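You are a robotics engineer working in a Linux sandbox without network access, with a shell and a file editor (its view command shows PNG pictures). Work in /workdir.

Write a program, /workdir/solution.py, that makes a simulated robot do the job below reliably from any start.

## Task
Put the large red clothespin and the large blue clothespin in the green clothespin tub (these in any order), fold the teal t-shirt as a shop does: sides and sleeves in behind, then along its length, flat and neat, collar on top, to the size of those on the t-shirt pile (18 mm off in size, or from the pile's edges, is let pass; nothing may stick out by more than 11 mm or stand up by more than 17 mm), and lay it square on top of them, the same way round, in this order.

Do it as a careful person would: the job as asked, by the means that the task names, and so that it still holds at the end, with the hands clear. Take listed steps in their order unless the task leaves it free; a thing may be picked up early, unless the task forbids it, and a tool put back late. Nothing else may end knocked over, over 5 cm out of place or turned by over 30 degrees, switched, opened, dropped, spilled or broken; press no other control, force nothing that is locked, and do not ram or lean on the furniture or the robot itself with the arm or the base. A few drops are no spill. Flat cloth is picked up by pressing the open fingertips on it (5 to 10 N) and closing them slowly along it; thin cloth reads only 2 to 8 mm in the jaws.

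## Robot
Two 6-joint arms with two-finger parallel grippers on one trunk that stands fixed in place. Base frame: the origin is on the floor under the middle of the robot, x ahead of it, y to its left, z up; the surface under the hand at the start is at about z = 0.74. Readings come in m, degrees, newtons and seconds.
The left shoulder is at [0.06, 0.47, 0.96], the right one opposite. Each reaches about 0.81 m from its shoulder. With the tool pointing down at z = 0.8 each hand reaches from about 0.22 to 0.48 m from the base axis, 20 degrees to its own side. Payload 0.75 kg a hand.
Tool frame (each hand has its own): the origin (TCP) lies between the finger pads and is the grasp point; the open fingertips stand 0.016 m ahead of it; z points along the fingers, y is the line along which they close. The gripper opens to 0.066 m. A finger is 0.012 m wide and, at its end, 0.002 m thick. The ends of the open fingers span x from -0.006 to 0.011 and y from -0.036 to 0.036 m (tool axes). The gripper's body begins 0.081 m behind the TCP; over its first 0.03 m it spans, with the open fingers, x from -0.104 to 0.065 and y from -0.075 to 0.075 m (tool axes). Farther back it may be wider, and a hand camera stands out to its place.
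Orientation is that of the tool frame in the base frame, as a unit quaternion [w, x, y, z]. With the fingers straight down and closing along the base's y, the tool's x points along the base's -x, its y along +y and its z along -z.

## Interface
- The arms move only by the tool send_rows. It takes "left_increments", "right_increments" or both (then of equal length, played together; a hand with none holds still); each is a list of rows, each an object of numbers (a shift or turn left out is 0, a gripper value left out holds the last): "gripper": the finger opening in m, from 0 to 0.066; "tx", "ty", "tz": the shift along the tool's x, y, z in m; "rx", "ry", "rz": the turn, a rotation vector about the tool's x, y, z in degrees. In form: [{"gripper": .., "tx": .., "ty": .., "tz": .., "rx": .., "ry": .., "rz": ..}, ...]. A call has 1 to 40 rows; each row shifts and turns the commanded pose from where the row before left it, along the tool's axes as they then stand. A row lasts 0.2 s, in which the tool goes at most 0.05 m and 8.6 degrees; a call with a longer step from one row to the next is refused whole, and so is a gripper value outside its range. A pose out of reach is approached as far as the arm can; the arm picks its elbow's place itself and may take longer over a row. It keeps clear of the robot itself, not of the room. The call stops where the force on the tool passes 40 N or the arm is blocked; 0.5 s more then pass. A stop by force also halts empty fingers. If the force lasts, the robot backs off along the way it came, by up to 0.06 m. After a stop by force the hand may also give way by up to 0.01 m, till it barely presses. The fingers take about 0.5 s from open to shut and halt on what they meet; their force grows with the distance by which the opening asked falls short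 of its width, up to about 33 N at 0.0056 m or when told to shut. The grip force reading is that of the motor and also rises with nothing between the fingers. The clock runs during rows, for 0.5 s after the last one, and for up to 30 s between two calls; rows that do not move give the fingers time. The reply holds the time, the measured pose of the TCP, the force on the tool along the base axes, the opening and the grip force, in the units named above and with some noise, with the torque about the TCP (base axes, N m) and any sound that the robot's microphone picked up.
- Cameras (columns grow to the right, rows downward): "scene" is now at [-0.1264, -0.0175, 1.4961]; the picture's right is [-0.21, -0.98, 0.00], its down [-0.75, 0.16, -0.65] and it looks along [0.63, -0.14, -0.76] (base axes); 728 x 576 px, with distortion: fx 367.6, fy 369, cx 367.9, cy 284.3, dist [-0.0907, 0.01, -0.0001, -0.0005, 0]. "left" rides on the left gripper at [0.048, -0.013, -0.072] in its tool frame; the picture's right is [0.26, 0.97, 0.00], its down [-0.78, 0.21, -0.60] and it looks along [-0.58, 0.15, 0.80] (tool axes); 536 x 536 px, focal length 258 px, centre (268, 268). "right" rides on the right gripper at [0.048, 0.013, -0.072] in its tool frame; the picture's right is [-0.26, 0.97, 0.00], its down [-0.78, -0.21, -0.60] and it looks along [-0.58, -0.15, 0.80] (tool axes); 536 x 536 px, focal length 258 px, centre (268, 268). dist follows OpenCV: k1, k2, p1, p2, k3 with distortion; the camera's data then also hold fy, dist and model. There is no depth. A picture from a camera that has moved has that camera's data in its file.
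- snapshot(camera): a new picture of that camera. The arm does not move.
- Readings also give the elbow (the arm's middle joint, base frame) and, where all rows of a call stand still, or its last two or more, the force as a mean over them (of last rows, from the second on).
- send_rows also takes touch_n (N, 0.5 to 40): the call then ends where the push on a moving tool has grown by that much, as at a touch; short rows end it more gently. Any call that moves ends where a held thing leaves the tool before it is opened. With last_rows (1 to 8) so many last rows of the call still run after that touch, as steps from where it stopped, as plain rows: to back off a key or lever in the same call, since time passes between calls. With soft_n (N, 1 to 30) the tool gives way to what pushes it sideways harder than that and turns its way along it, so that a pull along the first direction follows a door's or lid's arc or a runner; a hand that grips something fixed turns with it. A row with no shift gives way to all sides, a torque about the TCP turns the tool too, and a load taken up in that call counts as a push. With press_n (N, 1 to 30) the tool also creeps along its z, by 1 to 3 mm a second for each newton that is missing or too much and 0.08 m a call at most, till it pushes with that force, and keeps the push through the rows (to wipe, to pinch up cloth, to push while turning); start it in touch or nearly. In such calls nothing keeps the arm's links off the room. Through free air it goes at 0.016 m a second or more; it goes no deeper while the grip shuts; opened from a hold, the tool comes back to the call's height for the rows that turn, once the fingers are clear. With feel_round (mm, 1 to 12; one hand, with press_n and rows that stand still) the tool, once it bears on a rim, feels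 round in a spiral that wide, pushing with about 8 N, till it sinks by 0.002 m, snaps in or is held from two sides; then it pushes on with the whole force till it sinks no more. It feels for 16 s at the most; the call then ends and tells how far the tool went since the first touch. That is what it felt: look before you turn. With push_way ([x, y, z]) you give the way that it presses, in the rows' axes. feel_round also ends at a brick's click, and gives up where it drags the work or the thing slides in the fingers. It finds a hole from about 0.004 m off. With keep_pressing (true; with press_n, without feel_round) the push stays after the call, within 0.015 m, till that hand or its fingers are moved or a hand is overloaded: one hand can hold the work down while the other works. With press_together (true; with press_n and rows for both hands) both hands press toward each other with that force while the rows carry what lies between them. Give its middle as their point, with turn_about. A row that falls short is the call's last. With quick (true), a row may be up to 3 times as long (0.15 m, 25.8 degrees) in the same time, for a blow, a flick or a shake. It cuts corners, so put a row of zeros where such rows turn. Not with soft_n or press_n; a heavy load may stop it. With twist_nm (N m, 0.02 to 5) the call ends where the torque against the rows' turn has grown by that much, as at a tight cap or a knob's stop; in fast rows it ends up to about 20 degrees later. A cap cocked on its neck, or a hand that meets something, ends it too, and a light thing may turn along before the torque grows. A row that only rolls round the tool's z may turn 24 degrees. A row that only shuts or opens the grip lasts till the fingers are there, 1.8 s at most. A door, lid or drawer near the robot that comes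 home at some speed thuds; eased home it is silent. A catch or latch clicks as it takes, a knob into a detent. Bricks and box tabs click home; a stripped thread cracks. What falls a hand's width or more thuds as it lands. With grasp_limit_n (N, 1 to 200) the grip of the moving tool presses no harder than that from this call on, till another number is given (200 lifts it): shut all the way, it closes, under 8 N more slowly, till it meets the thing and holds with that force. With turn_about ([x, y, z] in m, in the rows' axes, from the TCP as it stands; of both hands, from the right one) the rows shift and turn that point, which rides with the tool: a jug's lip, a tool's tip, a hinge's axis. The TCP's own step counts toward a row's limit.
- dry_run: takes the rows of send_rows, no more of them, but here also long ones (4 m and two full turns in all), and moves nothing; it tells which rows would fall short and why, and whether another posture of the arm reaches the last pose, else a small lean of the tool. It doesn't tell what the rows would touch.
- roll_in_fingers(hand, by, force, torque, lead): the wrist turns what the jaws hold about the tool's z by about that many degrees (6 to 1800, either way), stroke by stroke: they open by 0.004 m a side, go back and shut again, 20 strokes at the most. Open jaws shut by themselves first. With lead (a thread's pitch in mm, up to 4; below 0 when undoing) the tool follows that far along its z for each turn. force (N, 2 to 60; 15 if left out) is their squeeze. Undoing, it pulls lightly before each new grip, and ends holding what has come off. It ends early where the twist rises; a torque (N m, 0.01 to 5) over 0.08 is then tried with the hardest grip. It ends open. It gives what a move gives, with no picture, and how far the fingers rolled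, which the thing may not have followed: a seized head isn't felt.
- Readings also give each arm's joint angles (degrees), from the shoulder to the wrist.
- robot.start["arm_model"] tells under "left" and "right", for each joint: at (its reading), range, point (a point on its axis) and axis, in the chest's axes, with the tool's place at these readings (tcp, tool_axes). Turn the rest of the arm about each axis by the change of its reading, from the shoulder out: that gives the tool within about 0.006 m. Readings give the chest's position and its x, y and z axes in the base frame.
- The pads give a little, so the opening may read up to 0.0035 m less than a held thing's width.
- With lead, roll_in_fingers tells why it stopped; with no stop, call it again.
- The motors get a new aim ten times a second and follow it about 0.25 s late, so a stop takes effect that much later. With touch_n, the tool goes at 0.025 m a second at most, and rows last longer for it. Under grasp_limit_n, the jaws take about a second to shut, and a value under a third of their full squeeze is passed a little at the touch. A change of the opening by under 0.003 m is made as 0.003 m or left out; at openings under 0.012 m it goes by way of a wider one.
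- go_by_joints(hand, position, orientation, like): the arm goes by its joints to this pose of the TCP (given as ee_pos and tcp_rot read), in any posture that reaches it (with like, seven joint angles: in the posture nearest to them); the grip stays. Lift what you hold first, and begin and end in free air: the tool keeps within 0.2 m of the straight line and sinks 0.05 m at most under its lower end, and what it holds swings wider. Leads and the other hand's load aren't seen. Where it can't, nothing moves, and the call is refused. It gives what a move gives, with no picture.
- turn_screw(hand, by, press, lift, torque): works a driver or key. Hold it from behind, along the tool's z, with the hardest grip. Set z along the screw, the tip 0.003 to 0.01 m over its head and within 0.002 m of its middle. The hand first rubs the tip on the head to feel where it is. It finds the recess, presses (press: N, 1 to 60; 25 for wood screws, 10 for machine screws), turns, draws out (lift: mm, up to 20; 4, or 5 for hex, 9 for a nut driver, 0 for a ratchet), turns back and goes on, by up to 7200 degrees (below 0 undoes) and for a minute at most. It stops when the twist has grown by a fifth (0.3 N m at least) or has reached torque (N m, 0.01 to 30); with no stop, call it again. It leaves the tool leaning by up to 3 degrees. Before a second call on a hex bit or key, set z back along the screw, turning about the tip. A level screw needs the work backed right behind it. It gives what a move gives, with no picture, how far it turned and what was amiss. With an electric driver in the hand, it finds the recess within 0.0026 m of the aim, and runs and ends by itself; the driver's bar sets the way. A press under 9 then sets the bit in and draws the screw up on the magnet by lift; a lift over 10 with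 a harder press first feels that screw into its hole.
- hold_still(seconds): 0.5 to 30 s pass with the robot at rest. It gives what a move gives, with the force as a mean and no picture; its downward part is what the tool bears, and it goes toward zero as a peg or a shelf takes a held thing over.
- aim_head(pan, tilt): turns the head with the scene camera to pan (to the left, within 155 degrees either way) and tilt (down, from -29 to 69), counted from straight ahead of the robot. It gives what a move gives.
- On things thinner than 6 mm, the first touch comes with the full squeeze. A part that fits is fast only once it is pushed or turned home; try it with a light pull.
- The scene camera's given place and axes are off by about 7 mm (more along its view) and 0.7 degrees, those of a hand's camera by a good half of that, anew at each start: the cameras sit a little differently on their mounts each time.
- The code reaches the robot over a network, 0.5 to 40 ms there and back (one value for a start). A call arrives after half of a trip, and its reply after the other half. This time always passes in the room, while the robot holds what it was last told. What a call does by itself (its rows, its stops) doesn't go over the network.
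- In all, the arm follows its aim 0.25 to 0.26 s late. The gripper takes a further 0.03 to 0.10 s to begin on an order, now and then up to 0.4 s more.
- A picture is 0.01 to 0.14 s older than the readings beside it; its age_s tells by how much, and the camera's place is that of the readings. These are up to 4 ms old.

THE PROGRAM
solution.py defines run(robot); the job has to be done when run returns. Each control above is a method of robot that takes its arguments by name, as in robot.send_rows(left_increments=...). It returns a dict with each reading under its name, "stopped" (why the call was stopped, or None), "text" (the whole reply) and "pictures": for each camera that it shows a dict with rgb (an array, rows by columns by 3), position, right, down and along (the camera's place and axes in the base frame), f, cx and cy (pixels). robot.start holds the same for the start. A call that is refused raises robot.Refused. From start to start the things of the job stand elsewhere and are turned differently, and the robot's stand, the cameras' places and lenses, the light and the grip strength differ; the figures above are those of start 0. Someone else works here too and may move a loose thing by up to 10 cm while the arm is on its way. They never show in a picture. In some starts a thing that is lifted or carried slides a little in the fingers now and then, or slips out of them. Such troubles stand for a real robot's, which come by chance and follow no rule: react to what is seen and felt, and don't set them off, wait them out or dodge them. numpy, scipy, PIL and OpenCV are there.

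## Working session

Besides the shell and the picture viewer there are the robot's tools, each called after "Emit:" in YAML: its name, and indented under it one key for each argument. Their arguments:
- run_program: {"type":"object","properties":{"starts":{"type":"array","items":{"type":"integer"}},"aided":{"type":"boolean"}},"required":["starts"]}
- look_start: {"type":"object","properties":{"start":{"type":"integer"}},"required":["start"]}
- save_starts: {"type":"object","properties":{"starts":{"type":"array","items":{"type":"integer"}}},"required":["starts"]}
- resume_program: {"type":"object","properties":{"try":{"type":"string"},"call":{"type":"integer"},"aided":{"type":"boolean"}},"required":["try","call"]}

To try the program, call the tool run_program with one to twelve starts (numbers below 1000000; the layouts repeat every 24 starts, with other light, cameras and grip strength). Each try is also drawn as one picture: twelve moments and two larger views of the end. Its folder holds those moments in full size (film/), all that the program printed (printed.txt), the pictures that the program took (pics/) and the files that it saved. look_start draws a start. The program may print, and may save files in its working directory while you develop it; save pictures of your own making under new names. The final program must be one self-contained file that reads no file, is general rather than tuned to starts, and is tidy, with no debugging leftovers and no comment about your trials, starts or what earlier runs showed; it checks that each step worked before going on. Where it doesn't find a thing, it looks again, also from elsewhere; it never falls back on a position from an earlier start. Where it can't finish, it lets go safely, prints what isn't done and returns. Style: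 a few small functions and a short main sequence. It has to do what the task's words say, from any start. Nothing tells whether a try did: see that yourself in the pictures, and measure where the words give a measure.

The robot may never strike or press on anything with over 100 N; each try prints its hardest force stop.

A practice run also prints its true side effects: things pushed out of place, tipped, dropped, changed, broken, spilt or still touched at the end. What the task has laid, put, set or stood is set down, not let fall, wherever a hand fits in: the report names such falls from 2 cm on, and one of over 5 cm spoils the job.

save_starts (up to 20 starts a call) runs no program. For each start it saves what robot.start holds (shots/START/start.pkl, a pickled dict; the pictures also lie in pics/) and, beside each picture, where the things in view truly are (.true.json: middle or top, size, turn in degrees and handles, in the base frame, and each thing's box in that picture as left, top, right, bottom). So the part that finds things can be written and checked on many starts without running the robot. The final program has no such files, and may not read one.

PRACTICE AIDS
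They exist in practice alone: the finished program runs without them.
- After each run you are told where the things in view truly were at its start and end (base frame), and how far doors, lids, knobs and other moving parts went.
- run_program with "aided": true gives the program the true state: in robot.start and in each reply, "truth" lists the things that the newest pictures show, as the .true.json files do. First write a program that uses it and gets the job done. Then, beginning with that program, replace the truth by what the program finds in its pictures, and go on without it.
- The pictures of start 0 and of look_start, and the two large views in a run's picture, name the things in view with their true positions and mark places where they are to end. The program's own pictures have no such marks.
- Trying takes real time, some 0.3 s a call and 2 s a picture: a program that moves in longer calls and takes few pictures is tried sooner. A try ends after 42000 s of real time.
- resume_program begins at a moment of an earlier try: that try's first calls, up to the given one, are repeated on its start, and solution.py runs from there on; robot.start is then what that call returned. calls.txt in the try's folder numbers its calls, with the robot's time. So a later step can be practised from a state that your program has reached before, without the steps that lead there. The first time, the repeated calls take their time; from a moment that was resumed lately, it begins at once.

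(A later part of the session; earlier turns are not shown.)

```bash
cd /workdir; cat dev/x.py dev/hooks.py dev/b.sh
```

```text
def experiment():
    global STRIP_WIDTH, GRIP_SPAN, attempt, leave_fold, edges
    L = DEV.layout; k = {0: 0, 1: 1, 3: 2, 4: 3, 5: 4, 6: 5, 23: 6, 10: 7, 15: 8, 16: 9, 17: 10, 7: 11}.get(L, 0)
    STRIP_WIDTH, GRIP_SPAN = ((0.18, 0.086), (0.19, 0.086), (0.2, 0.086), (0.18, 0.108))[k % 4]
    for h in HANDS: FAR_FOLD[h] += (STRIP_WIDTH - 0.19) / 2
    log('VARIANT', STRIP_WIDTH, GRIP_SPAN)
    _edges, _leave = edges, leave_fold
    def edges(*a):
        e = _edges(*a); log('   edges', sys._getframe(1).f_code.co_name, (e * 1000).astype(int).tolist()); return e
    def packet(arms, pile, tag):
        o = cloth(arms.look('scene', tag), PILE_TOP + 0.014)
        e = _edges(o, pile[0], pile[1], (-0.1, -0.05, 0, 0.05, 0.085)); f = _edges(o, pile[0], pile[1] - 90, (-0.08, -0.055, 0, 0.055, 0.08))
        log('PACKET', tag, 'R', (e[:, 0] * 1000).astype(int), 'L', (e[:, 1] * 1000).astype(int), 'near', (f[:, 0] * 1000).astype(int), 'far', (f[:, 1] * 1000).astype(int))
    def side_views(arms, pile, n):
        c, yaw = pile
        with suppress(Miss):
            P = {h: pose_at(at(c + unit(yaw + 90) * s * 0.3, 0.778), yaw - 90 * s, 28, yaw - 90 * s) for h, s in SIDE.items()}
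            arms.play(leg({h: moved(h, p, UP * 0.1) for h, p in P.items()}, 0.066), leg({h: moved(h, p) for h, p in P.items()}))
            arms.look('left', f'sideL{n}'); arms.look('right', f'sideR{n}')
            park(arms)
    def pat(arms, pile, spots, turn):
        c, yaw = pile; legs = []
        for u, v in spots:
            p = reach('right', at(c + unit(yaw) * u + unit(yaw + 90) * v, 0.8), yaw + turn)
            legs += [leg({'right': landed(p, 0.066, 0.835)}, 0.066), leg({'right': landed(p, 0.066, 0.783)}, step=0.02), leg(['right']), leg({'right': landed(p, 0.066, 0.835)})]
        arms.play(leg(raised(legs[0][0], 0.05)), *legs)
        arms.play(leg(raised(legs[0][0], 0.07)))
    def leave_fold(arms):
        f = sys._getframe(1).f_locals; pile = f['pile']; log('HANG', brief(f['hang']))
        packet(arms, pile, 'pulled')
        _leave(arms); packet(arms, pile, 'end0'); side_views(arms, pile, 0)
        pat(arms, pile, [(-0.1, -0.045), (-0.1, 0.045), (-0.08, 0)], 0); arms.look('scene', 'pat0')
        pat(arms, pile, [(-0.05, -0.08), (0.04, -0.085), (0.04, 0.085), (-0.05, 0.08)], 90); arms.look('scene', 'pat1')
        pat(arms, pile, [(-0.04, 0), (0.02, 0)], 0); park(arms, ['right']); packet(arms, pile, 'end1'); side_views(arms, pile, 1)
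    _attempt = attempt
    def attempt(arms, tries, step, *args):
        return _attempt(arms, 1 if step.__name__ == 'fold_onto_pile' else tries, step, *args)

# ================================================================ development hooks
import sys, time
LAYOUT = {(0.553, 0.215): 0, (0.531, 0.215): 1, (0.615, 0.159): 2, (0.46, 0.087): 3, (0.554, 0.218): 4, (0.544, 0.256): 5, (0.586, 0.096): 6, (0.534, 0.153): 7, (0.541, 0.194): 8, (0.449, 0.037): 9, (0.465, 0.265): 10, (0.522, 0.044): 11, (0.604, 0.17): 12, (0.545, 0.276): 13, (0.592, 0.271): 14, (0.564, 0.336): 15, (0.532, 0.129): 16, (0.576, 0.312): 17, (0.461, 0.0): 18, (0.631, 0.127): 19, (0.571, 0.119): 20, (0.639, 0.137): 21, (0.577, 0.123): 22, (0.463, 0.253): 23}
DEV = type('Dev', (), dict(n=0, t0=time.time(), truth=None, tags={}, arms=None, layout=None, pile={}))

def log(*a):
    with open('log.txt', 'a') as f: f.write(' '.join(str(np.round(x, 3)) if isinstance(x, (np.ndarray, float)) else str(x) for x in a) + '\n')

class Spy:
    def __init__(s, robot): s.robot, s.start, s.Refused = robot, robot.start, robot.Refused
    def __getattr__(s, name):
        def call(**kw):
            r = getattr(s.robot, name)(**kw); DEV.n += 1
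            for t in r.get('truth', []):
                if 'teal' in t['name']: DEV.truth = t
                if 'folded' in t['name']: DEV.pile[t['name'].split()[1]] = t
            if name == 'send_rows':
                A = DEV.arms; A.reading = r
                for h in HANDS:
                    if h + '_increments' in kw:
                        p = A.pose(h)
                        log(f"#{DEV.n} t={r['t']} r={time.time()-DEV.t0:.0f} {h[0]} {np.round(p[:3],3)} {np.round(p[3:]).astype(int)} err={np.round((p-A.aim[h])[:3]*1000).astype(int)} F={r[h+'_wrist_force']} w={A.width(h)}")
                x = ' | '.join(l for l in r['text'].split('\n') if not l.startswith(('left_', 'right_', 'chest', 'head', 'stops so far', 'left joints', 'right joints', 't:')))
                if x: log('   !!', x[:220])
            return r
        return call

_look, _init = Arms.look, Arms.__init__
def _new_init(s, robot):
    DEV.arms = s; _init(s, robot)
def _new_look(s, camera='scene', tag=None):
    pic = _look(s, camera)
    if tag is None:
        f = sys._getframe(1)
        while f.f_code.co_name in ('hover', 'pinch', 'wrapped'): f = f.f_back
        name = f.f_code.co_name.replace('_', '') + ('' if camera == 'scene' else camera[0].upper())
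        DEV.tags[name] = DEV.tags.get(name, -1) + 1; tag = f'{name}{DEV.tags[name]}'
    t = DEV.truth
    log(f"#{DEV.n} snap {camera} {tag}", *([f"own={t['own_corners']} neck={t['neck']} open={t['lies_open']} top={t['top_z']}", t.get('corners') if tag.startswith('end') else ''] if t and camera == 'scene' else []), pic['error'] if camera == 'scene' else '')
    if camera == 'scene' and DEV.pile and not tag.startswith(('find', 'overtub', 'layout', 'spread', 'take', 'foldsides')):
        log('   PILE', tag, {k: [b for a, b in v.items() if a not in ('name', 'box', 'size')] for k, v in DEV.pile.items()})
    np.savez_compressed(f'tag_{tag}.npz', **{k: np.array(v) for k, v in pic.items() if k in ('white', 'rgb', 'position', 'right', 'down', 'along', 'f', 'fy', 'cx', 'cy', 'dist')})
    return pic
Arms.look, Arms.__init__ = _new_look, _new_init

def brief(x):
    if isinstance(x, np.ndarray): return np.round(x, 3).tolist() if x.size < 7 else '[..]'
    if isinstance(x, (float, np.floating)): return round(float(x), 3)
    if isinstance(x, dict): return 'pic' if 'rgb' in x else {k: brief(v) for k, v in x.items()}
    if isinstance(x, (tuple, list)): return [brief(v) for v in x]
    if isinstance(x, Arms): return 'A'
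    if hasattr(x, '__name__'): return x.__name__
    return brief(vars(x)) if hasattr(x, '__dict__') else x

def trace(name, enter=True):
    f = globals()[name]
    def wrapped(*a, **k):
        if enter: log('>>', name, brief(a[1:]))
        try: r = f(*a, **k)
        except Miss as m:
            log('MISS', name, m); raise
        if r is not None or not enter: log('<<', name, brief(r))
        return r
    wrapped.__name__ = name; globals()[name] = wrapped

def start_tracing():
    for n in 'stow_pin carry_tub spread turn_over lay_by_hem lay_by_side fold_sides take_middle lay_on_pile push_pile put_down pinch'.split(): trace(n)
    for n in 'locate in_tub offset hem_angle fold_lines front_rib box strip_of table_edges'.split(): trace(n, False)

_run = run
def run(robot):
    T = {t['name']: t for t in robot.start.get('truth', [])}
    if 'peg tub' in T: DEV.layout = LAYOUT.get(tuple(T['peg tub']['top'][:2]))
    if 'experiment' in globals(): experiment()
    start_tracing()
    _run(Spy(robot))
#!/bin/sh
cd /workdir && python3 dev/mk.py src/a_geometry.py src/b_sight.py src/c_arms.py src/d_shirt.py dev/hooks.py "$@" && python3 -c "import solution"
```

```bash
cd /workdir; cat src/a_geometry.py src/b_sight.py
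```

```text
"""Puts the clothespins in their tub, then spreads the t-shirt, folds it and lays it on the pile.

A pose is [x, y, z, yaw, lean along x, lean along y], in m and degrees; with no lean the fingers point down.
A shirt's frame has its origin in the middle of the hem, u toward the collar and v across.
"""
import re
from contextlib import suppress

import cv2
import numpy as np
from scipy.spatial import cKDTree
from scipy.spatial.transform import Rotation as Rot

TABLE, PILE_TOP = 0.74, 0.781
BODY_WIDTH, SHIRT_LENGTH = 0.345, 0.485
PILE_LENGTH, PILE_WIDTH = 0.244, 0.215
# The shirt with its sides folded in: its width and direction, and how far apart and open the hands take it.
STRIP_WIDTH, STRIP_ANGLE, GRIP_SPAN, BITE = 0.19, -80, 0.086, 0.06
FAR_FOLD = {'left': 0.087, 'right': 0.094}
HANDS = ('left', 'right')
SIDE = {'left': 1, 'right': -1}
OTHER = {'left': 'right', 'right': 'left'}
SHOULDER = {h: np.array([0.06, 0.47 * s, 0.96]) for h, s in SIDE.items()}
DOWN = Rot.from_matrix(np.diag([-1.0, 1.0, -1.0]))
UP = np.array([0.0, 0.0, 1.0])
FINGERTIPS, GRIPPER_CORNER = np.array([0.002, 0.0, 0.016]), np.array([-0.104, 0.0, -0.081])
# Lowest hue, highest hue and least saturation.
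COLOURS = {'red': (-15, 12, 0.3), 'orange': (14, 27, 0.42), 'green': (110, 155, 0.33),
           'teal': (162, 203, 0.22), 'blue': (212, 240, 0.33)}
# Length, width, foot and top of the rigid things, by their colour.
THINGS = {'red': (0.084, 0.018, 0.745, 0.753), 'blue': (0.084, 0.018, 0.745, 0.753),
          'green': (0.124, 0.094, 0.744, 0.778)}
CELL = 0.002
GRID = np.stack(np.meshgrid(np.arange(0.1, 1.0, CELL), np.arange(-1.0, 0.75, CELL), [0.0], indexing='ij'), -1)[:, :, 0]


class Miss(Exception):
    """A step did not work."""


def need(condition, what):
    if not condition:
        raise Miss(what)


# ---------------------------------------------------------------- geometry

def unit(angle):
    return np.array([np.cos(np.radians(angle)), np.sin(np.radians(angle)), 0.0])


def heading(vector):
    return np.degrees(np.arctan2(vector[1], vector[0]))


def near_angle(angle, to, period=180.0):
    return to + (angle - to + period / 2) % period - period / 2


def at(point, z):
    return np.array([point[0], point[1], z], float)


def apart(p, q):
    return np.hypot(p[0] - q[0], p[1] - q[1])


def radial(hand, point):
    return heading(at(point, 0) - SHOULDER[hand])


def rot(pose):
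    return Rot.from_rotvec([pose[5], -pose[4], 0], degrees=True) * Rot.from_euler('z', pose[3], degrees=True) * DOWN


def pose_at(point, yaw, lean=0.0, toward=0.0):
    return np.array([*point, yaw, *(lean * unit(toward))[:2]], float)


def pose_from(hand, point, turn):
    z = turn.apply(UP)
    pose = pose_at(point, 0, np.degrees(np.arccos(np.clip(-z[2], -1, 1))), heading(z))
    pose[3] = near_angle(-np.degrees((rot(pose).inv() * turn).as_rotvec()[2]), radial(hand, point), 360)
    return pose


def shifted(pose, by):
    return pose + np.array([*by, 0, 0, 0])


def tips(pose):
    return pose[:3] + rot(pose).apply(FINGERTIPS)


def tips_over(pose, point):
    return shifted(pose, at(point, 0) - at(tips(pose), 0))


def landed(pose, opening, z):
    """The pose at the height at which its lowest fingertip is at z."""
    corners = rot(pose).apply([[x, y * opening / 2, 0.016] for x in (-0.006, 0.011) for y in (-1, 1)])
    return shifted(pose, UP * (z - corners[:, 2].min() - pose[2]))


def strain(hand, pose):
    """Above zero where the wrist is out of reach or the upper arm would lie too low."""
    wrist = pose[:3] - rot(pose).apply(UP * 0.2) - SHOULDER[hand]
    far = np.linalg.norm(wrist)
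    upper_arm = np.arcsin(wrist[2] / far) + np.arccos(min((far ** 2 + 0.0035) / (0.6116 * far), 1))
    return max(far - 0.588, (np.radians(11) - upper_arm) * 0.05)


def moved(hand, pose, by=(0, 0, 0), toward=None):
    """The shifted pose, leaning as much more as its reach takes."""
    pose = shifted(pose, by)
    degree = pose_at([0, 0, 0], 0, 1, radial(hand, pose) if toward is None else toward)
    while strain(hand, pose) > max(0, strain(hand, pose + degree)):
        pose = pose + degree
    return pose


def reach(hand, point, yaw=None, lean=0.0, toward=None):
    toward = radial(hand, point) if toward is None else toward
    return moved(hand, pose_at(point, radial(hand, point) if yaw is None else yaw, lean, toward), toward=toward)


def pair(middle, span, angle, z, yaws=None, lean=0):
    """Both hands on a level line that points from the right one to the left one at this angle."""
    return {h: reach(h, at(at(middle, 0) + unit(angle) * s * span / 2, z), yaws and yaws[h], lean)
            for h, s in SIDE.items()}


def straddling(hand, point, angle, out, pitch, cost):
    """The fingertips on a point, closing along angle and leaning out and back, as nearly as the wrist allows."""
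    give = np.stack(np.meshgrid(np.arange(-30, 73, 3), np.arange(-39, 55, 3), np.arange(-20, 21, 5)), -1).reshape(-1, 3)
    tries = give[np.argsort(np.linalg.norm(give * cost, axis=1))] + [out, pitch, angle]
    yaw = -90 * SIDE[hand]
    for some in np.split(tries, [30, 600]):
        turns = Rot.from_euler('xyz', some * [-SIDE[hand], -1, 1], degrees=True) * rot(pose_at(point, yaw))
        wrist = point - turns.apply(UP * 0.216) - SHOULDER[hand]
        far, way = np.linalg.norm(wrist, axis=1), np.arctan2(wrist[:, 1], wrist[:, 0])
        slope = np.arcsin(wrist[:, 2] / far) - np.arccos(np.minimum((far ** 2 - 0.0035) / (0.6 * far), 1))
        forearm = Rot.from_euler('ZY', np.c_[way, -np.pi / 2 - slope]) * DOWN
        roll, bend, twist = (forearm.inv() * turns).as_euler('ZYZ', degrees=True).T
        fits = (far < 0.588) & (turns.apply(UP)[:, 2] < -0.1) & (abs(roll) < 105)
        fits &= (bend * np.cos(np.radians(roll)) > 12) | (bend > 42)
        fits &= abs(near_angle(-twist, angle + yaw - np.degrees(way), 360)) < 166
        for i in np.flatnonzero(fits):
            pose = pose_from(hand, point - turns[i].apply(FINGERTIPS), turns[i])
            if strain(hand, pose) <= 0:
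                return pose
    return straddling(hand, point - unit(radial(hand, point)) * 0.004, angle, out, pitch, cost)


# ---------------------------------------------------------------- pictures

def white_of(rgb):
    least = rgb.min(2)
    return np.median(rgb[least >= np.percentile(least, 95)], axis=0).astype(np.float32)


def project(pic, points):
    rays = np.asarray(points, float) - pic['position']
    depth = np.maximum(rays @ pic['along'], 1e-3)
    x, y = rays @ pic['right'] / depth, rays @ pic['down'] / depth
    k1, k2, p1, p2, k3 = pic.get('dist', np.zeros(5))
    r2 = np.minimum(x * x + y * y, 4.0)
    gain = 1 + r2 * (k1 + r2 * (k2 + r2 * k3))
    x, y = x * gain + 2 * p1 * x * y + p2 * (r2 + 2 * x * x), y * gain + 2 * p2 * x * y + p1 * (r2 + 2 * y * y)
    return np.stack([pic['cx'] + pic['f'] * x, pic['cy'] + pic.get('fy', pic['f']) * y], -1)


def view_of(pic, points):
    """The white-balanced colours that the picture shows at a grid of points."""
    pixels = project(pic, points).astype(np.float32)
    return cv2.remap(pic['rgb'].astype(np.float32) / pic['white'], pixels[..., 0], pixels[..., 1], cv2.INTER_LINEAR)


def square(half, step):
    steps = np.arange(-half, half + 1) * step
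    return np.stack(np.meshgrid(steps, steps, [0.0], indexing='ij'), -1)[:, :, 0]


def signs(pic, points, colour):
    """1 where the points have this colour, -1 where they show the bare table and 0 where something else is seen."""
    low, high, least = COLOURS[colour]
    hue, sat, val = cv2.split(cv2.cvtColor(cv2.GaussianBlur(view_of(pic, points), (0, 0), 0.8), cv2.COLOR_RGB2HSV))
    coloured = ((hue - low) % 360 < high - low) & (sat > least) & (val > 0.08)
    return np.where(coloured, 1, -1 * ((val > 0.3) & (sat <= least))).astype(np.float32)


def table_edges(pic):
    """The x of the table's front edge and the y of its left edge."""
    view = view_of(pic, GRID + UP * TABLE)
    white = (view.min(2) > 0.6) & (view.min(2) > 0.8 * view.max(2))
    front = np.argmax(white[:, abs(GRID[0, :, 1] + 0.1) < 0.4].mean(1) > 0.3)
    left = np.flatnonzero(white[front + 10:front + 200].mean(0) > 0.3).max(initial=0)
    return GRID[front, 0, 0], GRID[0, left, 1]


def footprint(pic, colour, points):
    """The signs of a rigid thing's colour, with its gaps filled and its height taken out."""
    _, width, *heights = THINGS[colour]
    brush = cv2.getStructuringElement(cv2.MORPH_ELLIPSE, (2 * int(width / 4 / CELL) + 1,) * 2)
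    layers = [signs(pic, points + UP * z, colour) for z in heights]
    return np.minimum(*(np.where(cv2.morphologyEx(layer.clip(0), cv2.MORPH_CLOSE, brush), 1, layer) for layer in layers))


def beyond(cells, colour, yaw):
    """How far the cells lie outside a rigid thing that stands in their middle."""
    length, width = THINGS[colour][:2]
    return np.maximum(abs(cells @ unit(yaw)) - length / 2, abs(cells @ unit(yaw + 90)) - width / 2)


def locate(pic, colour, points, least=0.4):
    """Middle and yaw of the rigid thing of this colour, or None: a rectangle is fitted to what is seen of it."""
    seen = footprint(pic, colour, points)

    def fit(yaw):
        out = beyond(square(45, CELL), colour, yaw)
        inside, around = (np.float32(band / band.sum()) for band in (abs(out + 0.006) < 0.006, abs(out - 0.006) < 0.006))
        score = cv2.filter2D(seen, -1, inside - around) * (cv2.filter2D(seen.clip(0), -1, inside) > 0.15)
        return score.max() / 2, yaw, score.argmax()

    rough = max(map(fit, range(-90, 90, 12)))[1]
    score, yaw, cell = max(map(fit, range(rough - 8, rough + 9, 2)))
    return (points.reshape(-1, 3)[cell], yaw) if score > least else None


def in_tub(pic, tub, colour):
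    cells = square(50, CELL)
    return (signs(pic, at(tub[0], 0.756) + cells, colour)[beyond(cells, 'green', tub[1]) < -0.004] > 0).sum() > 50


def offset(scene, close, point, colour):
    """How far from its place in the scene picture a hand's camera finds what lies round this point."""
    wide, narrow = signs(scene, point + square(65, 0.001), colour), signs(close, point + square(40, 0.001), colour)
    weight = np.exp(-(square(40, 1) ** 2).sum(2) / 1250).astype(np.float32)
    score = cv2.matchTemplate(cv2.GaussianBlur(wide, (0, 0), 2), narrow * weight, cv2.TM_CCORR)
    score /= (abs(narrow) * weight).sum() + 1
    best = (score - 1e-4 * (square(25, 1) ** 2).sum(2)).argmax()
    return -square(25, 0.001).reshape(-1, 3)[best] * (score.flat[best] > 0.7)


def mount_error(pic, pose, opening):
    """How far a hand's camera sits from its given place, told from where it sees the open fingertips."""
    rgb = cv2.GaussianBlur(pic['rgb'].astype(np.float32), (0, 0), 1.0) / white_of(pic['rgb'])
    dark = ((rgb.max(2) < 0.36) & (np.ptp(rgb, axis=2) < 0.06)).astype(np.uint8)
    labels = cv2.connectedComponents(cv2.morphologyEx(dark, cv2.MORPH_OPEN, np.ones((3, 3))))[1]
    rows, columns = np.nonzero(np.isin(labels, labels[400][labels[400] > 0]))
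    if not len(rows):
        return np.zeros(3)
    terms, shifts = [], []
    for side in (-1, 1):
        end = pose[:3] + rot(pose).apply([0.0066, side * (opening / 2 + 0.0011), 0.016])
        pixel = project(pic, end)
        score = np.where(np.hypot(columns - pixel[0], rows - pixel[1]) < 35, -rows - side * 0.6 * columns, -1e4)
        apex = score > score.max() - 1.5
        terms += [[-pic['f'], 0, pixel[0] - pic['cx']], [0, -pic['f'], pixel[1] - pic['cy']]]
        shifts += list(([columns[apex].mean(), rows[apex].mean()] - pixel) * ((end - pic['position']) @ pic['along']))
    error, misfit = np.linalg.lstsq(terms, shifts, rcond=None)[:2]
    return error if misfit[0] < 0.16 else np.zeros(3)


# ---------------------------------------------------------------- the shirt's outline

def cloth(pic, z=TABLE + 0.004, colour='teal', points=GRID):
    """The outline of the largest cloth of this colour, taken to lie at this height."""
    mask = (signs(pic, points + UP * z, colour) > 0).astype(np.uint8)
    line = max(cv2.findContours(mask, cv2.RETR_EXTERNAL, cv2.CHAIN_APPROX_NONE)[0], key=cv2.contourArea, default=[])
    need(len(line) > 100, f'the {colour} t-shirt is not seen')
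    return points[line[:, 0, 1], line[:, 0, 0]]


def box(outline):
    """Middle and yaw of the rectangle round a folded shirt whose collar points away from the robot."""
    middle, _, angle = cv2.minAreaRect(outline[:, :2].astype(np.float32))
    return at(middle, 0), near_angle(angle, 0, 90)


def area(outline):
    return cv2.contourArea(outline[:, :2].astype(np.float32))


def tip(outline, angle, depth=0.01):
    along = outline @ unit(angle)
    return outline[along > along.max() - depth].mean(0)


def inward(point, outline, by):
    way = outline.mean(0) - point
    return point + way / np.linalg.norm(way) * by


def ends(outline, origin, angle, aside):
    """Where a line along this angle, so far to the left of the origin, enters and leaves the outline."""
    off = abs((outline - origin) @ unit(angle + 90) - aside)
    along = (outline[off < off.min() + 0.005] - origin) @ unit(angle)
    return along.min(), along.max()


def hem_angle(outline):
    """The direction from hem to collar and how badly the outline's end there fits an open hem."""
    tree = cKDTree(outline)
    shape = np.array([(0, v) for v in np.linspace(-1, 1, 11)] + [(u, v) for u in np.linspace(0.03, 0.15, 5) for v in (-1, 1)])

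    def misfit(angle):
        u, v = unit(angle), unit(angle + 90)
        start = np.percentile(outline @ u, 5)
        across = outline[outline @ u < start + 0.1] @ v
        origin = u * start + v * (across.max() + across.min()) / 2
        return tree.query(origin + shape[:, :1] * u + shape[:, 1:] * v * 0.168)[0].mean()

    angle = min(range(-270, 90, 3), key=misfit)
    return angle, misfit(angle)


def side_line(outline, angle, side, low=0.04, high=0.19):
    """The hem end and the direction of the shirt's left (1) or right (-1) edge, as seen from the hem."""
    for _ in range(3):
        u, v = outline @ unit(angle), outline @ unit(angle + 90)
        start = np.percentile(u, 6)
        band = (u > start + low) & (u < start + high)
        need(band.any(), 'the t-shirt has no straight edge')
        band &= side * (v - (v[band].max() + v[band].min()) / 2) > 0
        angle += np.degrees(np.polyfit(u[band], v[band], 1)[0])
    return unit(angle) * np.percentile(outline @ unit(angle), 6) + unit(angle + 90) * np.median(outline[band] @ unit(angle + 90)), angle


def collar(outline, origin, angle):
    """The middle between the collar's two points, or None where they do not stand out."""
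    u, v = (outline - origin) @ unit(angle), (outline - origin) @ unit(angle + 90)
    sides = [outline[(s * v > 0.025) & (s * v < 0.085) & (u > SHIRT_LENGTH - 0.03)] for s in (1, -1)]
    if not all(map(len, sides)):
        return None
    a, b = (tip(side, angle, 0.003) for side in sides)
    middle = (a + b) / 2
    notch = (middle - origin) @ unit(angle) - ends(outline, origin, angle, (middle - origin) @ unit(angle + 90))[1]
    return middle if 0.085 < apart(a, b) < 0.13 and notch > 0.005 and abs((a - b) @ unit(angle)) < 0.025 else None


def front_rib(pic, neck, angle):
    """How much darker than the chest the arc is on which the collar's rib lies on the front."""
    arc = np.radians(np.linspace(-55, 55, 23))[:, None]
    radii = np.r_[np.linspace(-0.013, -0.003, 6), np.linspace(0.004, 0.018, 6)]

    def contrast(depth, aside):
        u, v = -(depth + radii) * np.cos(arc), aside + (0.064 + radii) * np.sin(arc)
        grey = view_of(pic, at(neck, TABLE + 0.005) + u[..., None] * unit(angle) + v[..., None] * unit(angle + 90))[..., 1]
        return np.median(1 - grey[:, :6].mean(1) / grey[:, 6:].mean(1))

    return max(contrast(depth, aside) for depth in np.arange(0.066, 0.086, 0.003) for aside in (-0.005, 0, 0.005))
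```

View /tmp/m.png

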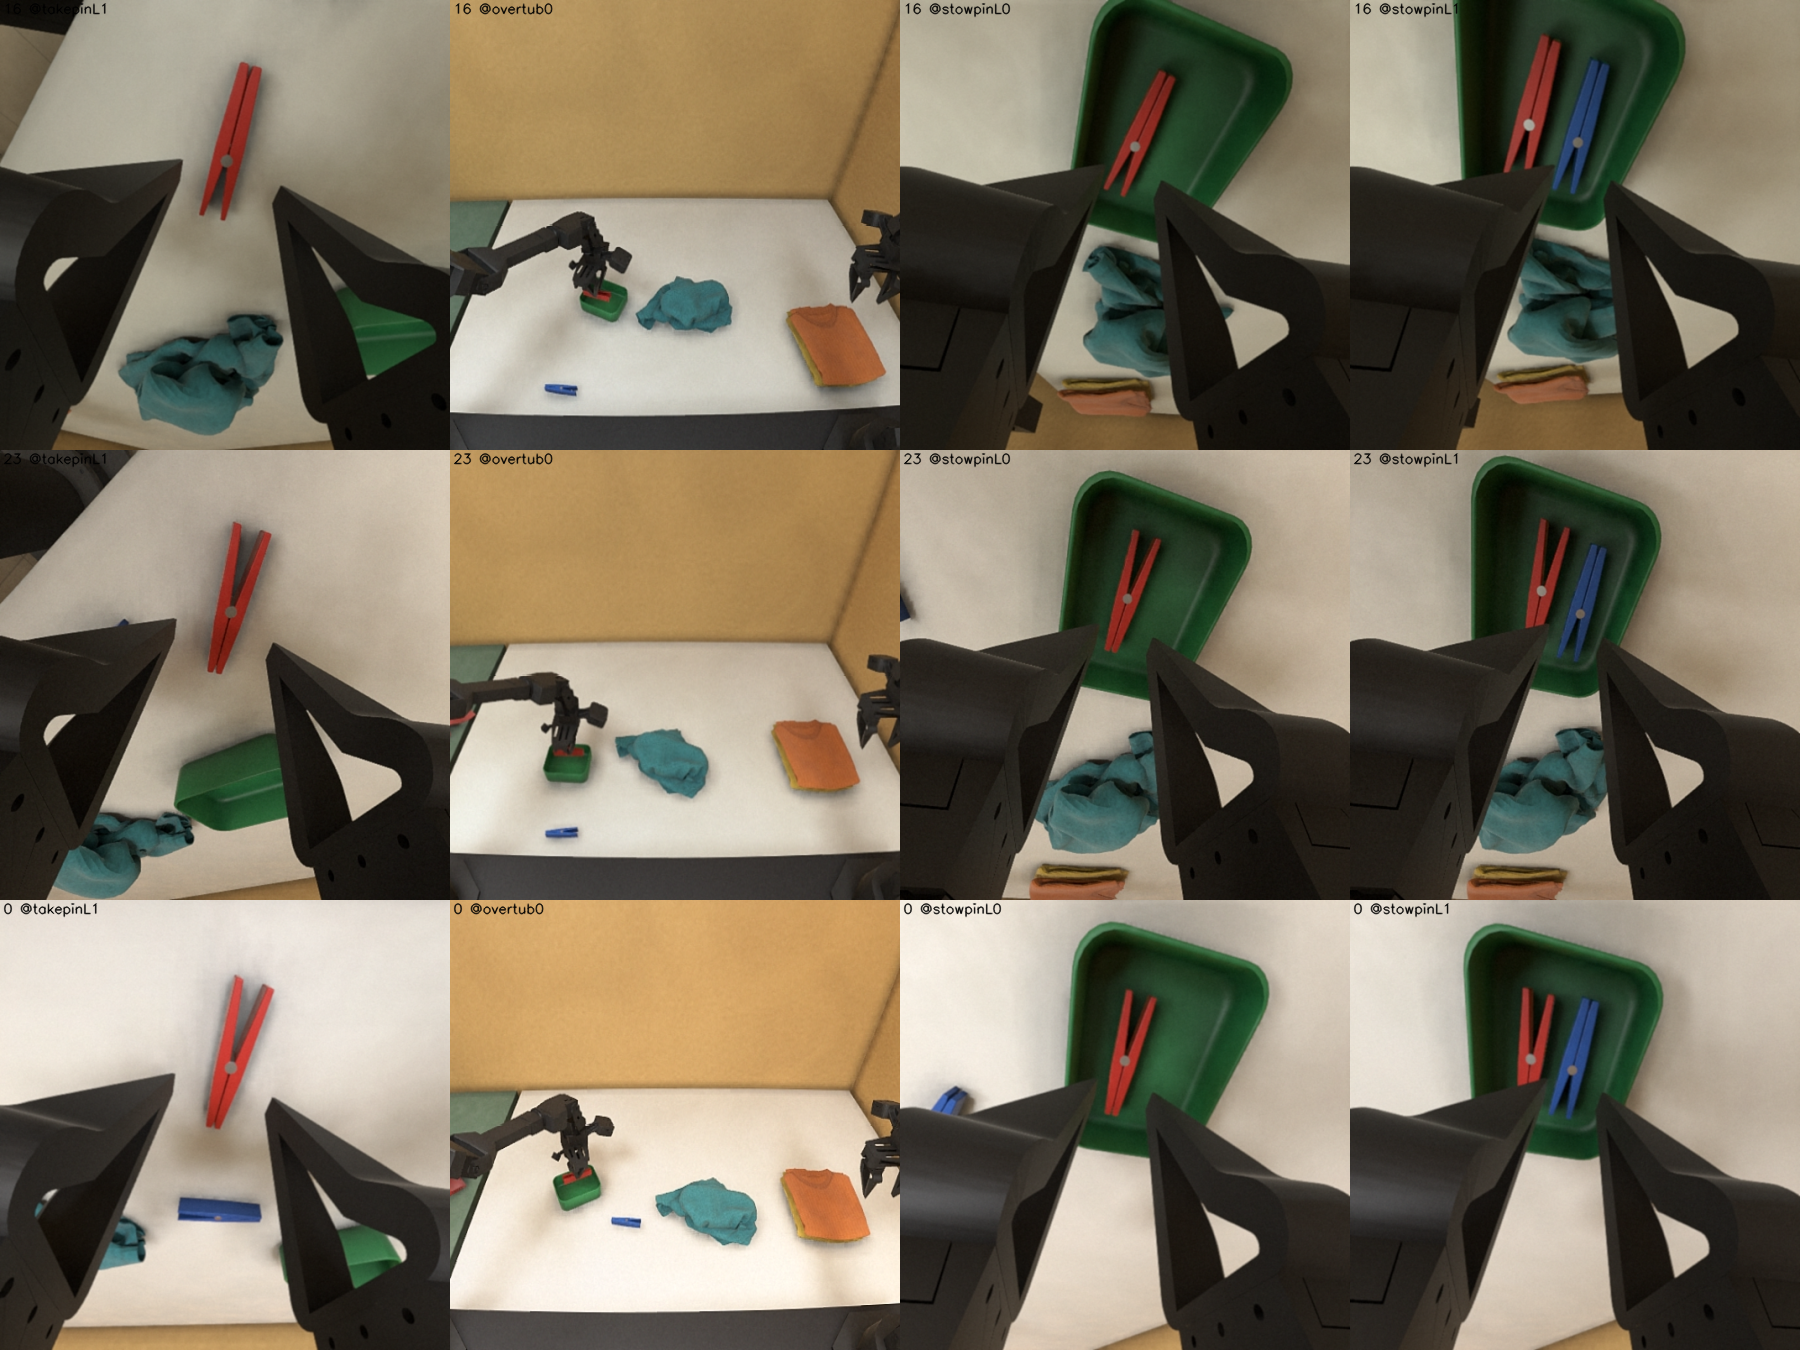

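```bash
cd /workdir; for s in 16 23 0 5; do echo == $s; grep -v '!!\|PILE' runs/025_start$s/log.txt | sed -n '1,40p' | cut -c1-190; done
```

```text
== 16
VARIANT 0.19 0.086
#2 t=4.2 r=2 l [0.328 0.498 1.001] [ 0  0 -1] err=[-2 -2  1] F=[-0.1, -0.5, 2.8] w=0.066
#2 t=4.2 r=2 r [ 0.33  -0.498  0.999] [0 0 1] err=[ 0  2 -1] F=[4.1, -0.1, 2.4] w=0.066
#3 snap scene init0 own=[[0.531, -0.161, 0.743], [0.47, -0.171, 0.741], [0.474, 0.015, 0.741], [0.582, -0.176, 0.745]] neck=[0.584, -0.144, 0.742] open=0.22 top=0.819  [0. 0. 0.]
<< table_edges [0.208, 0.57]
#4 t=6.5 r=4 r [ 0.599 -0.597  1.113] [ 0 23 -4] err=[-1  3 -7] F=[-13.7, 3.7, -7.2] w=0.066
#5 snap scene seepile0 own=[[0.531, -0.161, 0.743], [0.47, -0.171, 0.741], [0.474, 0.015, 0.741], [0.582, -0.176, 0.745]] neck=[0.584, -0.144, 0.742] open=0.22 top=0.819  [0. 0. 0.]
#6 t=9.2 r=7 r [ 0.331 -0.501  0.997] [0 0 1] err=[ 1 -1 -3] F=[6.2, -0.9, 0.8] w=0.066
>> stow_pin [{'left': 0.57, 'near': 0.285, 'strip': [0.405, 0.14, 0.0], 'y': 0.0}, 'red', -0.014]
#7 snap scene find0 own=[[0.531, -0.161, 0.743], [0.47, -0.171, 0.741], [0.474, 0.015, 0.741], [0.582, -0.176, 0.745]] neck=[0.584, -0.144, 0.742] open=0.22 top=0.819  [0. 0. 0.]
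<< locate [[0.516, 0.132, 0.0], 68]
<< in_tub False
#8 snap scene find1 own=[[0.531, -0.161, 0.743], [0.47, -0.171, 0.741], [0.474, 0.015, 0.741], [0.582, -0.176, 0.745]] neck=[0.584, -0.144, 0.742] open=0.22 top=0.819  [0. 0. 0.]
<< locate [[0.292, 0.106, 0.0], -56]
#9 t=14.2 r=17 l [0.292 0.107 0.849] [-56   0   0] err=[-1  1  2] F=[-2.9, 5.8, 0.5] w=0.0441
#10 snap left takepinL0 
<< locate [[0.312, 0.1, 0.0], -60]
#11 t=15.4 r=18 l [0.311 0.096 0.799] [-60   0  -1] err=[-1 -4  7] F=[0.3, -1.7, 4.0] w=0.0441
#12 snap left takepinL1 
<< locate [[0.31, 0.098, 0.0], -60]
#13 t=18.5 r=21 l [0.307 0.104 0.822] [-60  -1   1] err=[ -4   3 -10] F=[0.4, -0.7, -4.7] w=0.0154
#14 t=20.4 r=22 l [0.5   0.137 0.829] [-111   -1    0] err=[-3 -1  0] F=[-10.2, 7.4, 1.1] w=0.0154
#15 snap scene overtub0 own=[[0.531, -0.161, 0.743], [0.47, -0.171, 0.741], [0.474, 0.015, 0.741], [0.582, -0.176, 0.745]] neck=[0.584, -0.144, 0.742] open=0.22 top=0.819  [ 0.018 -0.008  0.
<< locate [[0.536, 0.126, 0.0], 66]
#16 t=22.8 r=25 l [0.52  0.131 0.835] [-114   -2    0] err=[ -5  -1 -14] F=[-2.9, 1.3, -3.0] w=0.0252
#17 snap left stowpinL0 
<< in_tub True
#18 t=26.8 r=28 l [0.331 0.497 0.996] [-1  0 -1] err=[ 1 -3 -4] F=[7.2, 0.2, 0.6] w=0.0252
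>> stow_pin [{'left': 0.57, 'near': 0.285, 'strip': [0.405, 0.14, 0.0], 'y': 0.0}, 'blue', 0.014]
#19 snap scene find2 own=[[0.531, -0.161, 0.743], [0.47, -0.171, 0.741], [0.474, 0.015, 0.741], [0.582, -0.176, 0.745]] neck=[0.584, -0.144, 0.742] open=0.22 top=0.819  [ 0.018 -0.008  0.   
<< locate [[0.534, 0.124, 0.0], 68]
<< in_tub False
#20 snap scene find3 own=[[0.531, -0.161, 0.743], [0.47, -0.171, 0.741], [0.474, 0.015, 0.741], [0.582, -0.176, 0.745]] neck=[0.584, -0.144, 0.742] open=0.22 top=0.819  [ 0.018 -0.008  0.   
<< locate [[0.28, 0.214, 0.0], -94]
#21 t=32.0 r=36 l [0.279 0.216 0.849] [-93   0   0] err=[-1  2  2] F=[-3.2, 4.6, 1.1] w=0.0461
#22 snap left takepinL2 
<< locate [[0.282, 0.22, 0.0], 82]
#23 t=33.3 r=37 l [0.283 0.215 0.797] [-98   0  -1] err=[ 1 -5  5] F=[0.4, -1.1, 2.9] w=0.0461
#24 snap left takepinL3 
<< locate [[0.278, 0.218, 0.0], 80]
== 23
VARIANT 0.2 0.086
#2 t=4.5 r=3 l [0.332 0.5   1.   ] [0 0 0] err=[2 0 0] F=[6.5, -0.2, 1.3] w=0.066
#2 t=4.5 r=3 r [ 0.326 -0.497  1.001] [0 0 2] err=[-4  3  1] F=[0.7, 0.0, 3.9] w=0.066
#3 snap scene init0 own=[[0.483, -0.071, 0.743], [0.426, -0.045, 0.741], [0.535, 0.107, 0.741], [0.515, -0.112, 0.745]] neck=[0.535, -0.087, 0.742] open=0.22 top=0.819  [0. 0. 0.]
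<< table_edges [0.228, 0.594]
#4 t=6.7 r=5 r [ 0.6   -0.599  1.11 ] [ 0 22 -4] err=[  0   1 -10] F=[-13.6, 3.5, -7.7] w=0.066
#5 snap scene seepile0 own=[[0.483, -0.071, 0.743], [0.426, -0.045, 0.741], [0.535, 0.107, 0.741], [0.515, -0.112, 0.745]] neck=[0.535, -0.087, 0.742] open=0.22 top=0.819  [0. 0. 0.]
#6 t=9.4 r=7 r [ 0.333 -0.499  0.995] [0 0 1] err=[ 3  1 -5] F=[5.2, -1.9, 1.2] w=0.066
>> stow_pin [{'left': 0.594, 'near': 0.285, 'strip': [0.405, 0.14, 0.0], 'y': 0.0}, 'red', -0.014]
#7 snap scene find0 own=[[0.483, -0.071, 0.743], [0.426, -0.045, 0.741], [0.535, 0.107, 0.741], [0.515, -0.112, 0.745]] neck=[0.535, -0.087, 0.742] open=0.22 top=0.819  [0. 0. 0.]
<< locate [[0.47, 0.23, 0.0], -90]
<< in_tub False
#8 snap scene find1 own=[[0.483, -0.071, 0.743], [0.426, -0.045, 0.741], [0.535, 0.107, 0.741], [0.515, -0.112, 0.745]] neck=[0.535, -0.087, 0.742] open=0.22 top=0.819  [0. 0. 0.]
<< locate [[0.302, 0.318, 0.0], -46]
#9 t=13.1 r=14 l [0.306 0.317 0.851] [-45   1   0] err=[ 4 -1  4] F=[0.5, -0.5, 3.4] w=0.0452
#10 snap left takepinL0 
<< locate [[0.292, 0.338, 0.0], -46]
#11 t=14.4 r=15 l [0.296 0.336 0.798] [-46   1   0] err=[ 3 -2  6] F=[0.3, -1.4, 2.7] w=0.0452
#12 snap left takepinL1 
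<< locate [[0.296, 0.34, 0.0], -44]
#13 t=17.3 r=17 l [0.292 0.343 0.829] [-44  -1   1] err=[-2  2 -3] F=[-0.8, 0.6, -5.4] w=0.0151
#14 t=19.0 r=19 l [0.455 0.234 0.828] [-90   0   0] err=[-1  4 -1] F=[-6.8, 4.7, 2.2] w=0.0151
#15 snap scene overtub0 own=[[0.483, -0.071, 0.743], [0.426, -0.045, 0.741], [0.535, 0.107, 0.741], [0.515, -0.112, 0.745]] neck=[0.535, -0.087, 0.742] open=0.22 top=0.819  [-0.006  0.022  0
<< locate [[0.466, 0.254, 0.0], -90]
#16 t=21.2 r=22 l [0.451 0.253 0.839] [-90  -1   1] err=[ -2   1 -10] F=[0.2, 0.2, -4.4] w=0.0252
#17 snap left stowpinL0 
<< in_tub True
#18 t=24.6 r=24 l [0.331 0.499 0.999] [-1  0 -1] err=[ 1 -1 -1] F=[6.9, 0.3, 0.7] w=0.0252
>> stow_pin [{'left': 0.594, 'near': 0.285, 'strip': [0.405, 0.14, 0.0], 'y': 0.0}, 'blue', 0.014]
#19 snap scene find2 own=[[0.483, -0.071, 0.743], [0.426, -0.045, 0.741], [0.535, 0.107, 0.741], [0.515, -0.112, 0.745]] neck=[0.535, -0.087, 0.742] open=0.22 top=0.819  [-0.006  0.022  0.  
<< locate [[0.464, 0.252, 0.0], -90]
<< in_tub False
#20 snap scene find3 own=[[0.483, -0.071, 0.743], [0.426, -0.045, 0.741], [0.535, 0.107, 0.741], [0.515, -0.112, 0.745]] neck=[0.535, -0.087, 0.742] open=0.22 top=0.819  [-0.006  0.022  0.  
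<< locate [[0.274, 0.244, 0.0], -86]
#21 t=29.4 r=33 l [0.276 0.246 0.847] [-85   0   0] err=[2 2 0] F=[-4.2, 5.7, 0.6] w=0.0452
#22 snap left takepinL2 
<< locate [[0.268, 0.238, 0.0], -82]
#23 t=30.7 r=35 l [0.274 0.237 0.797] [-82   1   0] err=[ 6 -1  5] F=[1.7, -0.9, 2.4] w=0.0452
#24 snap left takepinL3 
<< locate [[0.27, 0.24, 0.0], -82]
== 0
VARIANT 0.18 0.086
#2 t=4.2 r=2 l [0.326 0.497 0.999] [ 0  0 -1] err=[-4 -3 -1] F=[0.7, 1.0, 2.4] w=0.066
#2 t=4.2 r=2 r [ 0.331 -0.495  1.001] [0 0 1] err=[1 5 1] F=[0.7, 1.2, 4.9] w=0.066
#3 snap scene init0 own=[[0.485, -0.216, 0.743], [0.425, -0.2, 0.741], [0.506, -0.033, 0.741], [0.524, -0.251, 0.745]] neck=[0.539, -0.223, 0.742] open=0.22 top=0.819  [0. 0. 0.]
<< table_edges [0.226, 0.514]
#4 t=6.3 r=5 r [ 0.598 -0.596  1.109] [ 0 22 -4] err=[ -2   4 -11] F=[-13.0, 4.3, -7.2] w=0.066
#5 snap scene seepile0 own=[[0.485, -0.216, 0.743], [0.425, -0.2, 0.741], [0.506, -0.033, 0.741], [0.524, -0.251, 0.745]] neck=[0.539, -0.223, 0.742] open=0.22 top=0.819  [0. 0. 0.]
#6 t=8.9 r=7 r [ 0.329 -0.5    0.998] [0 0 1] err=[-1  1 -2] F=[6.9, -3.3, 1.3] w=0.066
>> stow_pin [{'left': 0.514, 'near': 0.285, 'strip': [0.405, 0.14, 0.0], 'y': 0.0}, 'red', -0.014]
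#7 snap scene find0 own=[[0.485, -0.216, 0.743], [0.425, -0.2, 0.741], [0.506, -0.033, 0.741], [0.524, -0.251, 0.745]] neck=[0.539, -0.223, 0.742] open=0.22 top=0.819  [0. 0. 0.]
<< locate [[0.558, 0.208, 0.0], -64]
<< in_tub False
#8 snap scene find1 own=[[0.485, -0.216, 0.743], [0.425, -0.2, 0.741], [0.506, -0.033, 0.741], [0.524, -0.251, 0.745]] neck=[0.539, -0.223, 0.742] open=0.22 top=0.819  [0. 0. 0.]
<< locate [[0.298, 0.06, 0.0], -14]
#9 t=13.6 r=16 l [0.297 0.062 0.848] [-14   0   0] err=[-1  2  1] F=[-4.6, 8.2, 0.1] w=0.0445
#10 snap left takepinL0 
<< locate [[0.29, 0.064, 0.0], -10]
#11 t=14.9 r=18 l [0.294 0.062 0.799] [-10   0   0] err=[ 4 -2  7] F=[0.9, -0.4, 2.9] w=0.0445
#12 snap left takepinL1 
<< locate [[0.292, 0.066, 0.0], -10]
#13 t=17.8 r=21 l [0.29  0.071 0.822] [-10  -1   1] err=[  0   4 -10] F=[0.7, 0.3, -4.5] w=0.0152
#14 t=19.7 r=22 l [0.543 0.204 0.829] [-63   0   0] err=[-2  2  0] F=[-12.5, 7.0, 0.3] w=0.0152
#15 snap scene overtub0 own=[[0.485, -0.216, 0.743], [0.425, -0.2, 0.741], [0.506, -0.033, 0.741], [0.524, -0.251, 0.745]] neck=[0.539, -0.223, 0.742] open=0.22 top=0.819  [-0.006  0.006  0.
<< locate [[0.552, 0.214, 0.0], -64]
#16 t=22.0 r=25 l [0.536 0.207 0.832] [-64  -2   0] err=[ -4   0 -17] F=[0.1, 0.1, -4.6] w=0.0252
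#17 snap left stowpinL0 
<< in_tub True
#18 t=24.8 r=27 l [0.331 0.496 0.996] [ 0  0 -1] err=[ 1 -4 -4] F=[6.6, 0.6, 1.8] w=0.0252
>> stow_pin [{'left': 0.514, 'near': 0.285, 'strip': [0.405, 0.14, 0.0], 'y': 0.0}, 'blue', 0.014]
#19 snap scene find2 own=[[0.485, -0.216, 0.743], [0.425, -0.2, 0.741], [0.506, -0.033, 0.741], [0.524, -0.251, 0.745]] neck=[0.539, -0.223, 0.742] open=0.22 top=0.819  [-0.006  0.006  0.   
<< locate [[0.552, 0.214, 0.0], -64]
<< in_tub False
#20 snap scene find3 own=[[0.485, -0.216, 0.743], [0.425, -0.2, 0.741], [0.506, -0.033, 0.741], [0.524, -0.251, 0.745]] neck=[0.539, -0.223, 0.742] open=0.22 top=0.819  [-0.006  0.006  0.   
<< locate [[0.446, 0.062, 0.0], -98]
#21 t=30.2 r=34 l [0.445 0.061 0.848] [-98  -1   0] err=[-1 -1  1] F=[-10.5, 10.4, 0.0] w=0.0462
#22 snap left takepinL2 
<< locate [[0.444, 0.062, 0.0], -94]
#23 t=31.5 r=36 l [0.446 0.059 0.798] [-94   0   0] err=[ 2 -3  5] F=[1.9, -1.5, 3.2] w=0.0462
#24 snap left takepinL3 
<< locate [[0.444, 0.062, 0.0], -90]
== 5
VARIANT 0.18 0.086
#2 t=4.4 r=3 l [0.332 0.498 1.   ] [0 0 0] err=[ 3 -2  0] F=[6.9, 0.3, 2.6] w=0.066
#2 t=4.4 r=3 r [ 0.33  -0.498  0.996] [0 0 1] err=[ 0  2 -4] F=[5.6, 0.3, 2.3] w=0.066
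#3 snap scene init0 own=[[0.494, -0.216, 0.743], [0.433, -0.227, 0.741], [0.435, -0.04, 0.741], [0.544, -0.231, 0.745]] neck=[0.546, -0.199, 0.742] open=0.22 top=0.819  [0. 0. 0.]
<< table_edges [0.224, 0.59]
#4 t=6.6 r=5 r [ 0.596 -0.6    1.11 ] [ 0 22 -4] err=[ -3   0 -10] F=[-12.9, 3.8, -6.9] w=0.066
#5 snap scene seepile0 own=[[0.494, -0.216, 0.743], [0.433, -0.227, 0.741], [0.435, -0.04, 0.741], [0.544, -0.231, 0.745]] neck=[0.546, -0.199, 0.742] open=0.22 top=0.819  [0. 0. 0.]
#6 t=9.3 r=8 r [ 0.332 -0.502  0.999] [0 0 1] err=[ 2 -2 -1] F=[6.6, -1.4, 2.3] w=0.066
>> stow_pin [{'left': 0.59, 'near': 0.285, 'strip': [0.405, 0.14, 0.0], 'y': 0.0}, 'red', -0.014]
#7 snap scene find0 own=[[0.494, -0.216, 0.743], [0.433, -0.227, 0.741], [0.435, -0.04, 0.741], [0.544, -0.231, 0.745]] neck=[0.546, -0.199, 0.742] open=0.22 top=0.819  [0. 0. 0.]
<< locate [[0.556, 0.268, 0.0], 64]
<< in_tub False
#8 snap scene find1 own=[[0.494, -0.216, 0.743], [0.433, -0.227, 0.741], [0.435, -0.04, 0.741], [0.544, -0.231, 0.745]] neck=[0.546, -0.199, 0.742] open=0.22 top=0.819  [0. 0. 0.]
<< locate [[0.288, 0.3, 0.0], 40]
#9 t=13.0 r=14 l [0.289 0.302 0.848] [40  0  0] err=[1 2 1] F=[-2.9, 3.6, 2.6] w=0.0451
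#10 snap left takepinL0 
<< locate [[0.288, 0.294, 0.0], 34]
#11 t=14.3 r=16 l [0.294 0.293 0.797] [35  1  0] err=[ 6 -1  5] F=[1.3, -1.1, 3.0] w=0.0451
#12 snap left takepinL1 
<< locate [[0.286, 0.29, 0.0], 36]
#13 t=17.3 r=19 l [0.281 0.295 0.827] [36  0  1] err=[-2  4 -5] F=[-1.4, 1.4, -5.2] w=0.0154
#14 t=19.2 r=20 l [0.565 0.262 0.829] [63 -1  0] err=[-3  0  0] F=[-13.2, 3.7, 0.2] w=0.0152
#15 snap scene overtub0 own=[[0.494, -0.216, 0.743], [0.433, -0.227, 0.741], [0.435, -0.04, 0.741], [0.544, -0.231, 0.745]] neck=[0.546, -0.199, 0.742] open=0.22 top=0.819  [-0.002 -0.01   0
<< locate [[0.556, 0.258, 0.0], 62]
#16 t=21.6 r=23 l [0.567 0.255 0.834] [63 -2  1] err=[ -3   4 -15] F=[-1.2, 0.4, -4.8] w=0.0253
#17 snap left stowpinL0 
<< in_tub True
#18 t=24.2 r=25 l [0.333 0.498 1.   ] [1 0 0] err=[ 3 -2  0] F=[6.1, -0.5, 1.2] w=0.0253
>> stow_pin [{'left': 0.59, 'near': 0.285, 'strip': [0.405, 0.14, 0.0], 'y': 0.0}, 'blue', 0.014]
#19 snap scene find2 own=[[0.494, -0.216, 0.743], [0.433, -0.227, 0.741], [0.435, -0.04, 0.741], [0.544, -0.231, 0.745]] neck=[0.546, -0.199, 0.742] open=0.22 top=0.819  [-0.002 -0.01   0.  
<< locate [[0.562, 0.254, 0.0], 64]
<< in_tub False
#20 snap scene find3 own=[[0.494, -0.216, 0.743], [0.433, -0.227, 0.741], [0.435, -0.04, 0.741], [0.544, -0.231, 0.745]] neck=[0.546, -0.199, 0.742] open=0.22 top=0.819  [-0.002 -0.01   0.  
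<< locate [[0.388, 0.234, 0.0], -90]
#21 t=29.1 r=33 l [0.387 0.238 0.848] [-90   0   0] err=[-1  4  1] F=[-6.5, 6.1, 0.8] w=0.0433
#22 snap left takepinL2 
<< locate [[0.388, 0.236, 0.0], -94]
#23 t=30.4 r=34 l [0.392 0.235 0.798] [-94   1   0] err=[ 4 -1  6] F=[2.2, -1.4, 2.6] w=0.0433
#24 snap left takepinL3 
<< locate [[0.384, 0.236, 0.0], -96]
```

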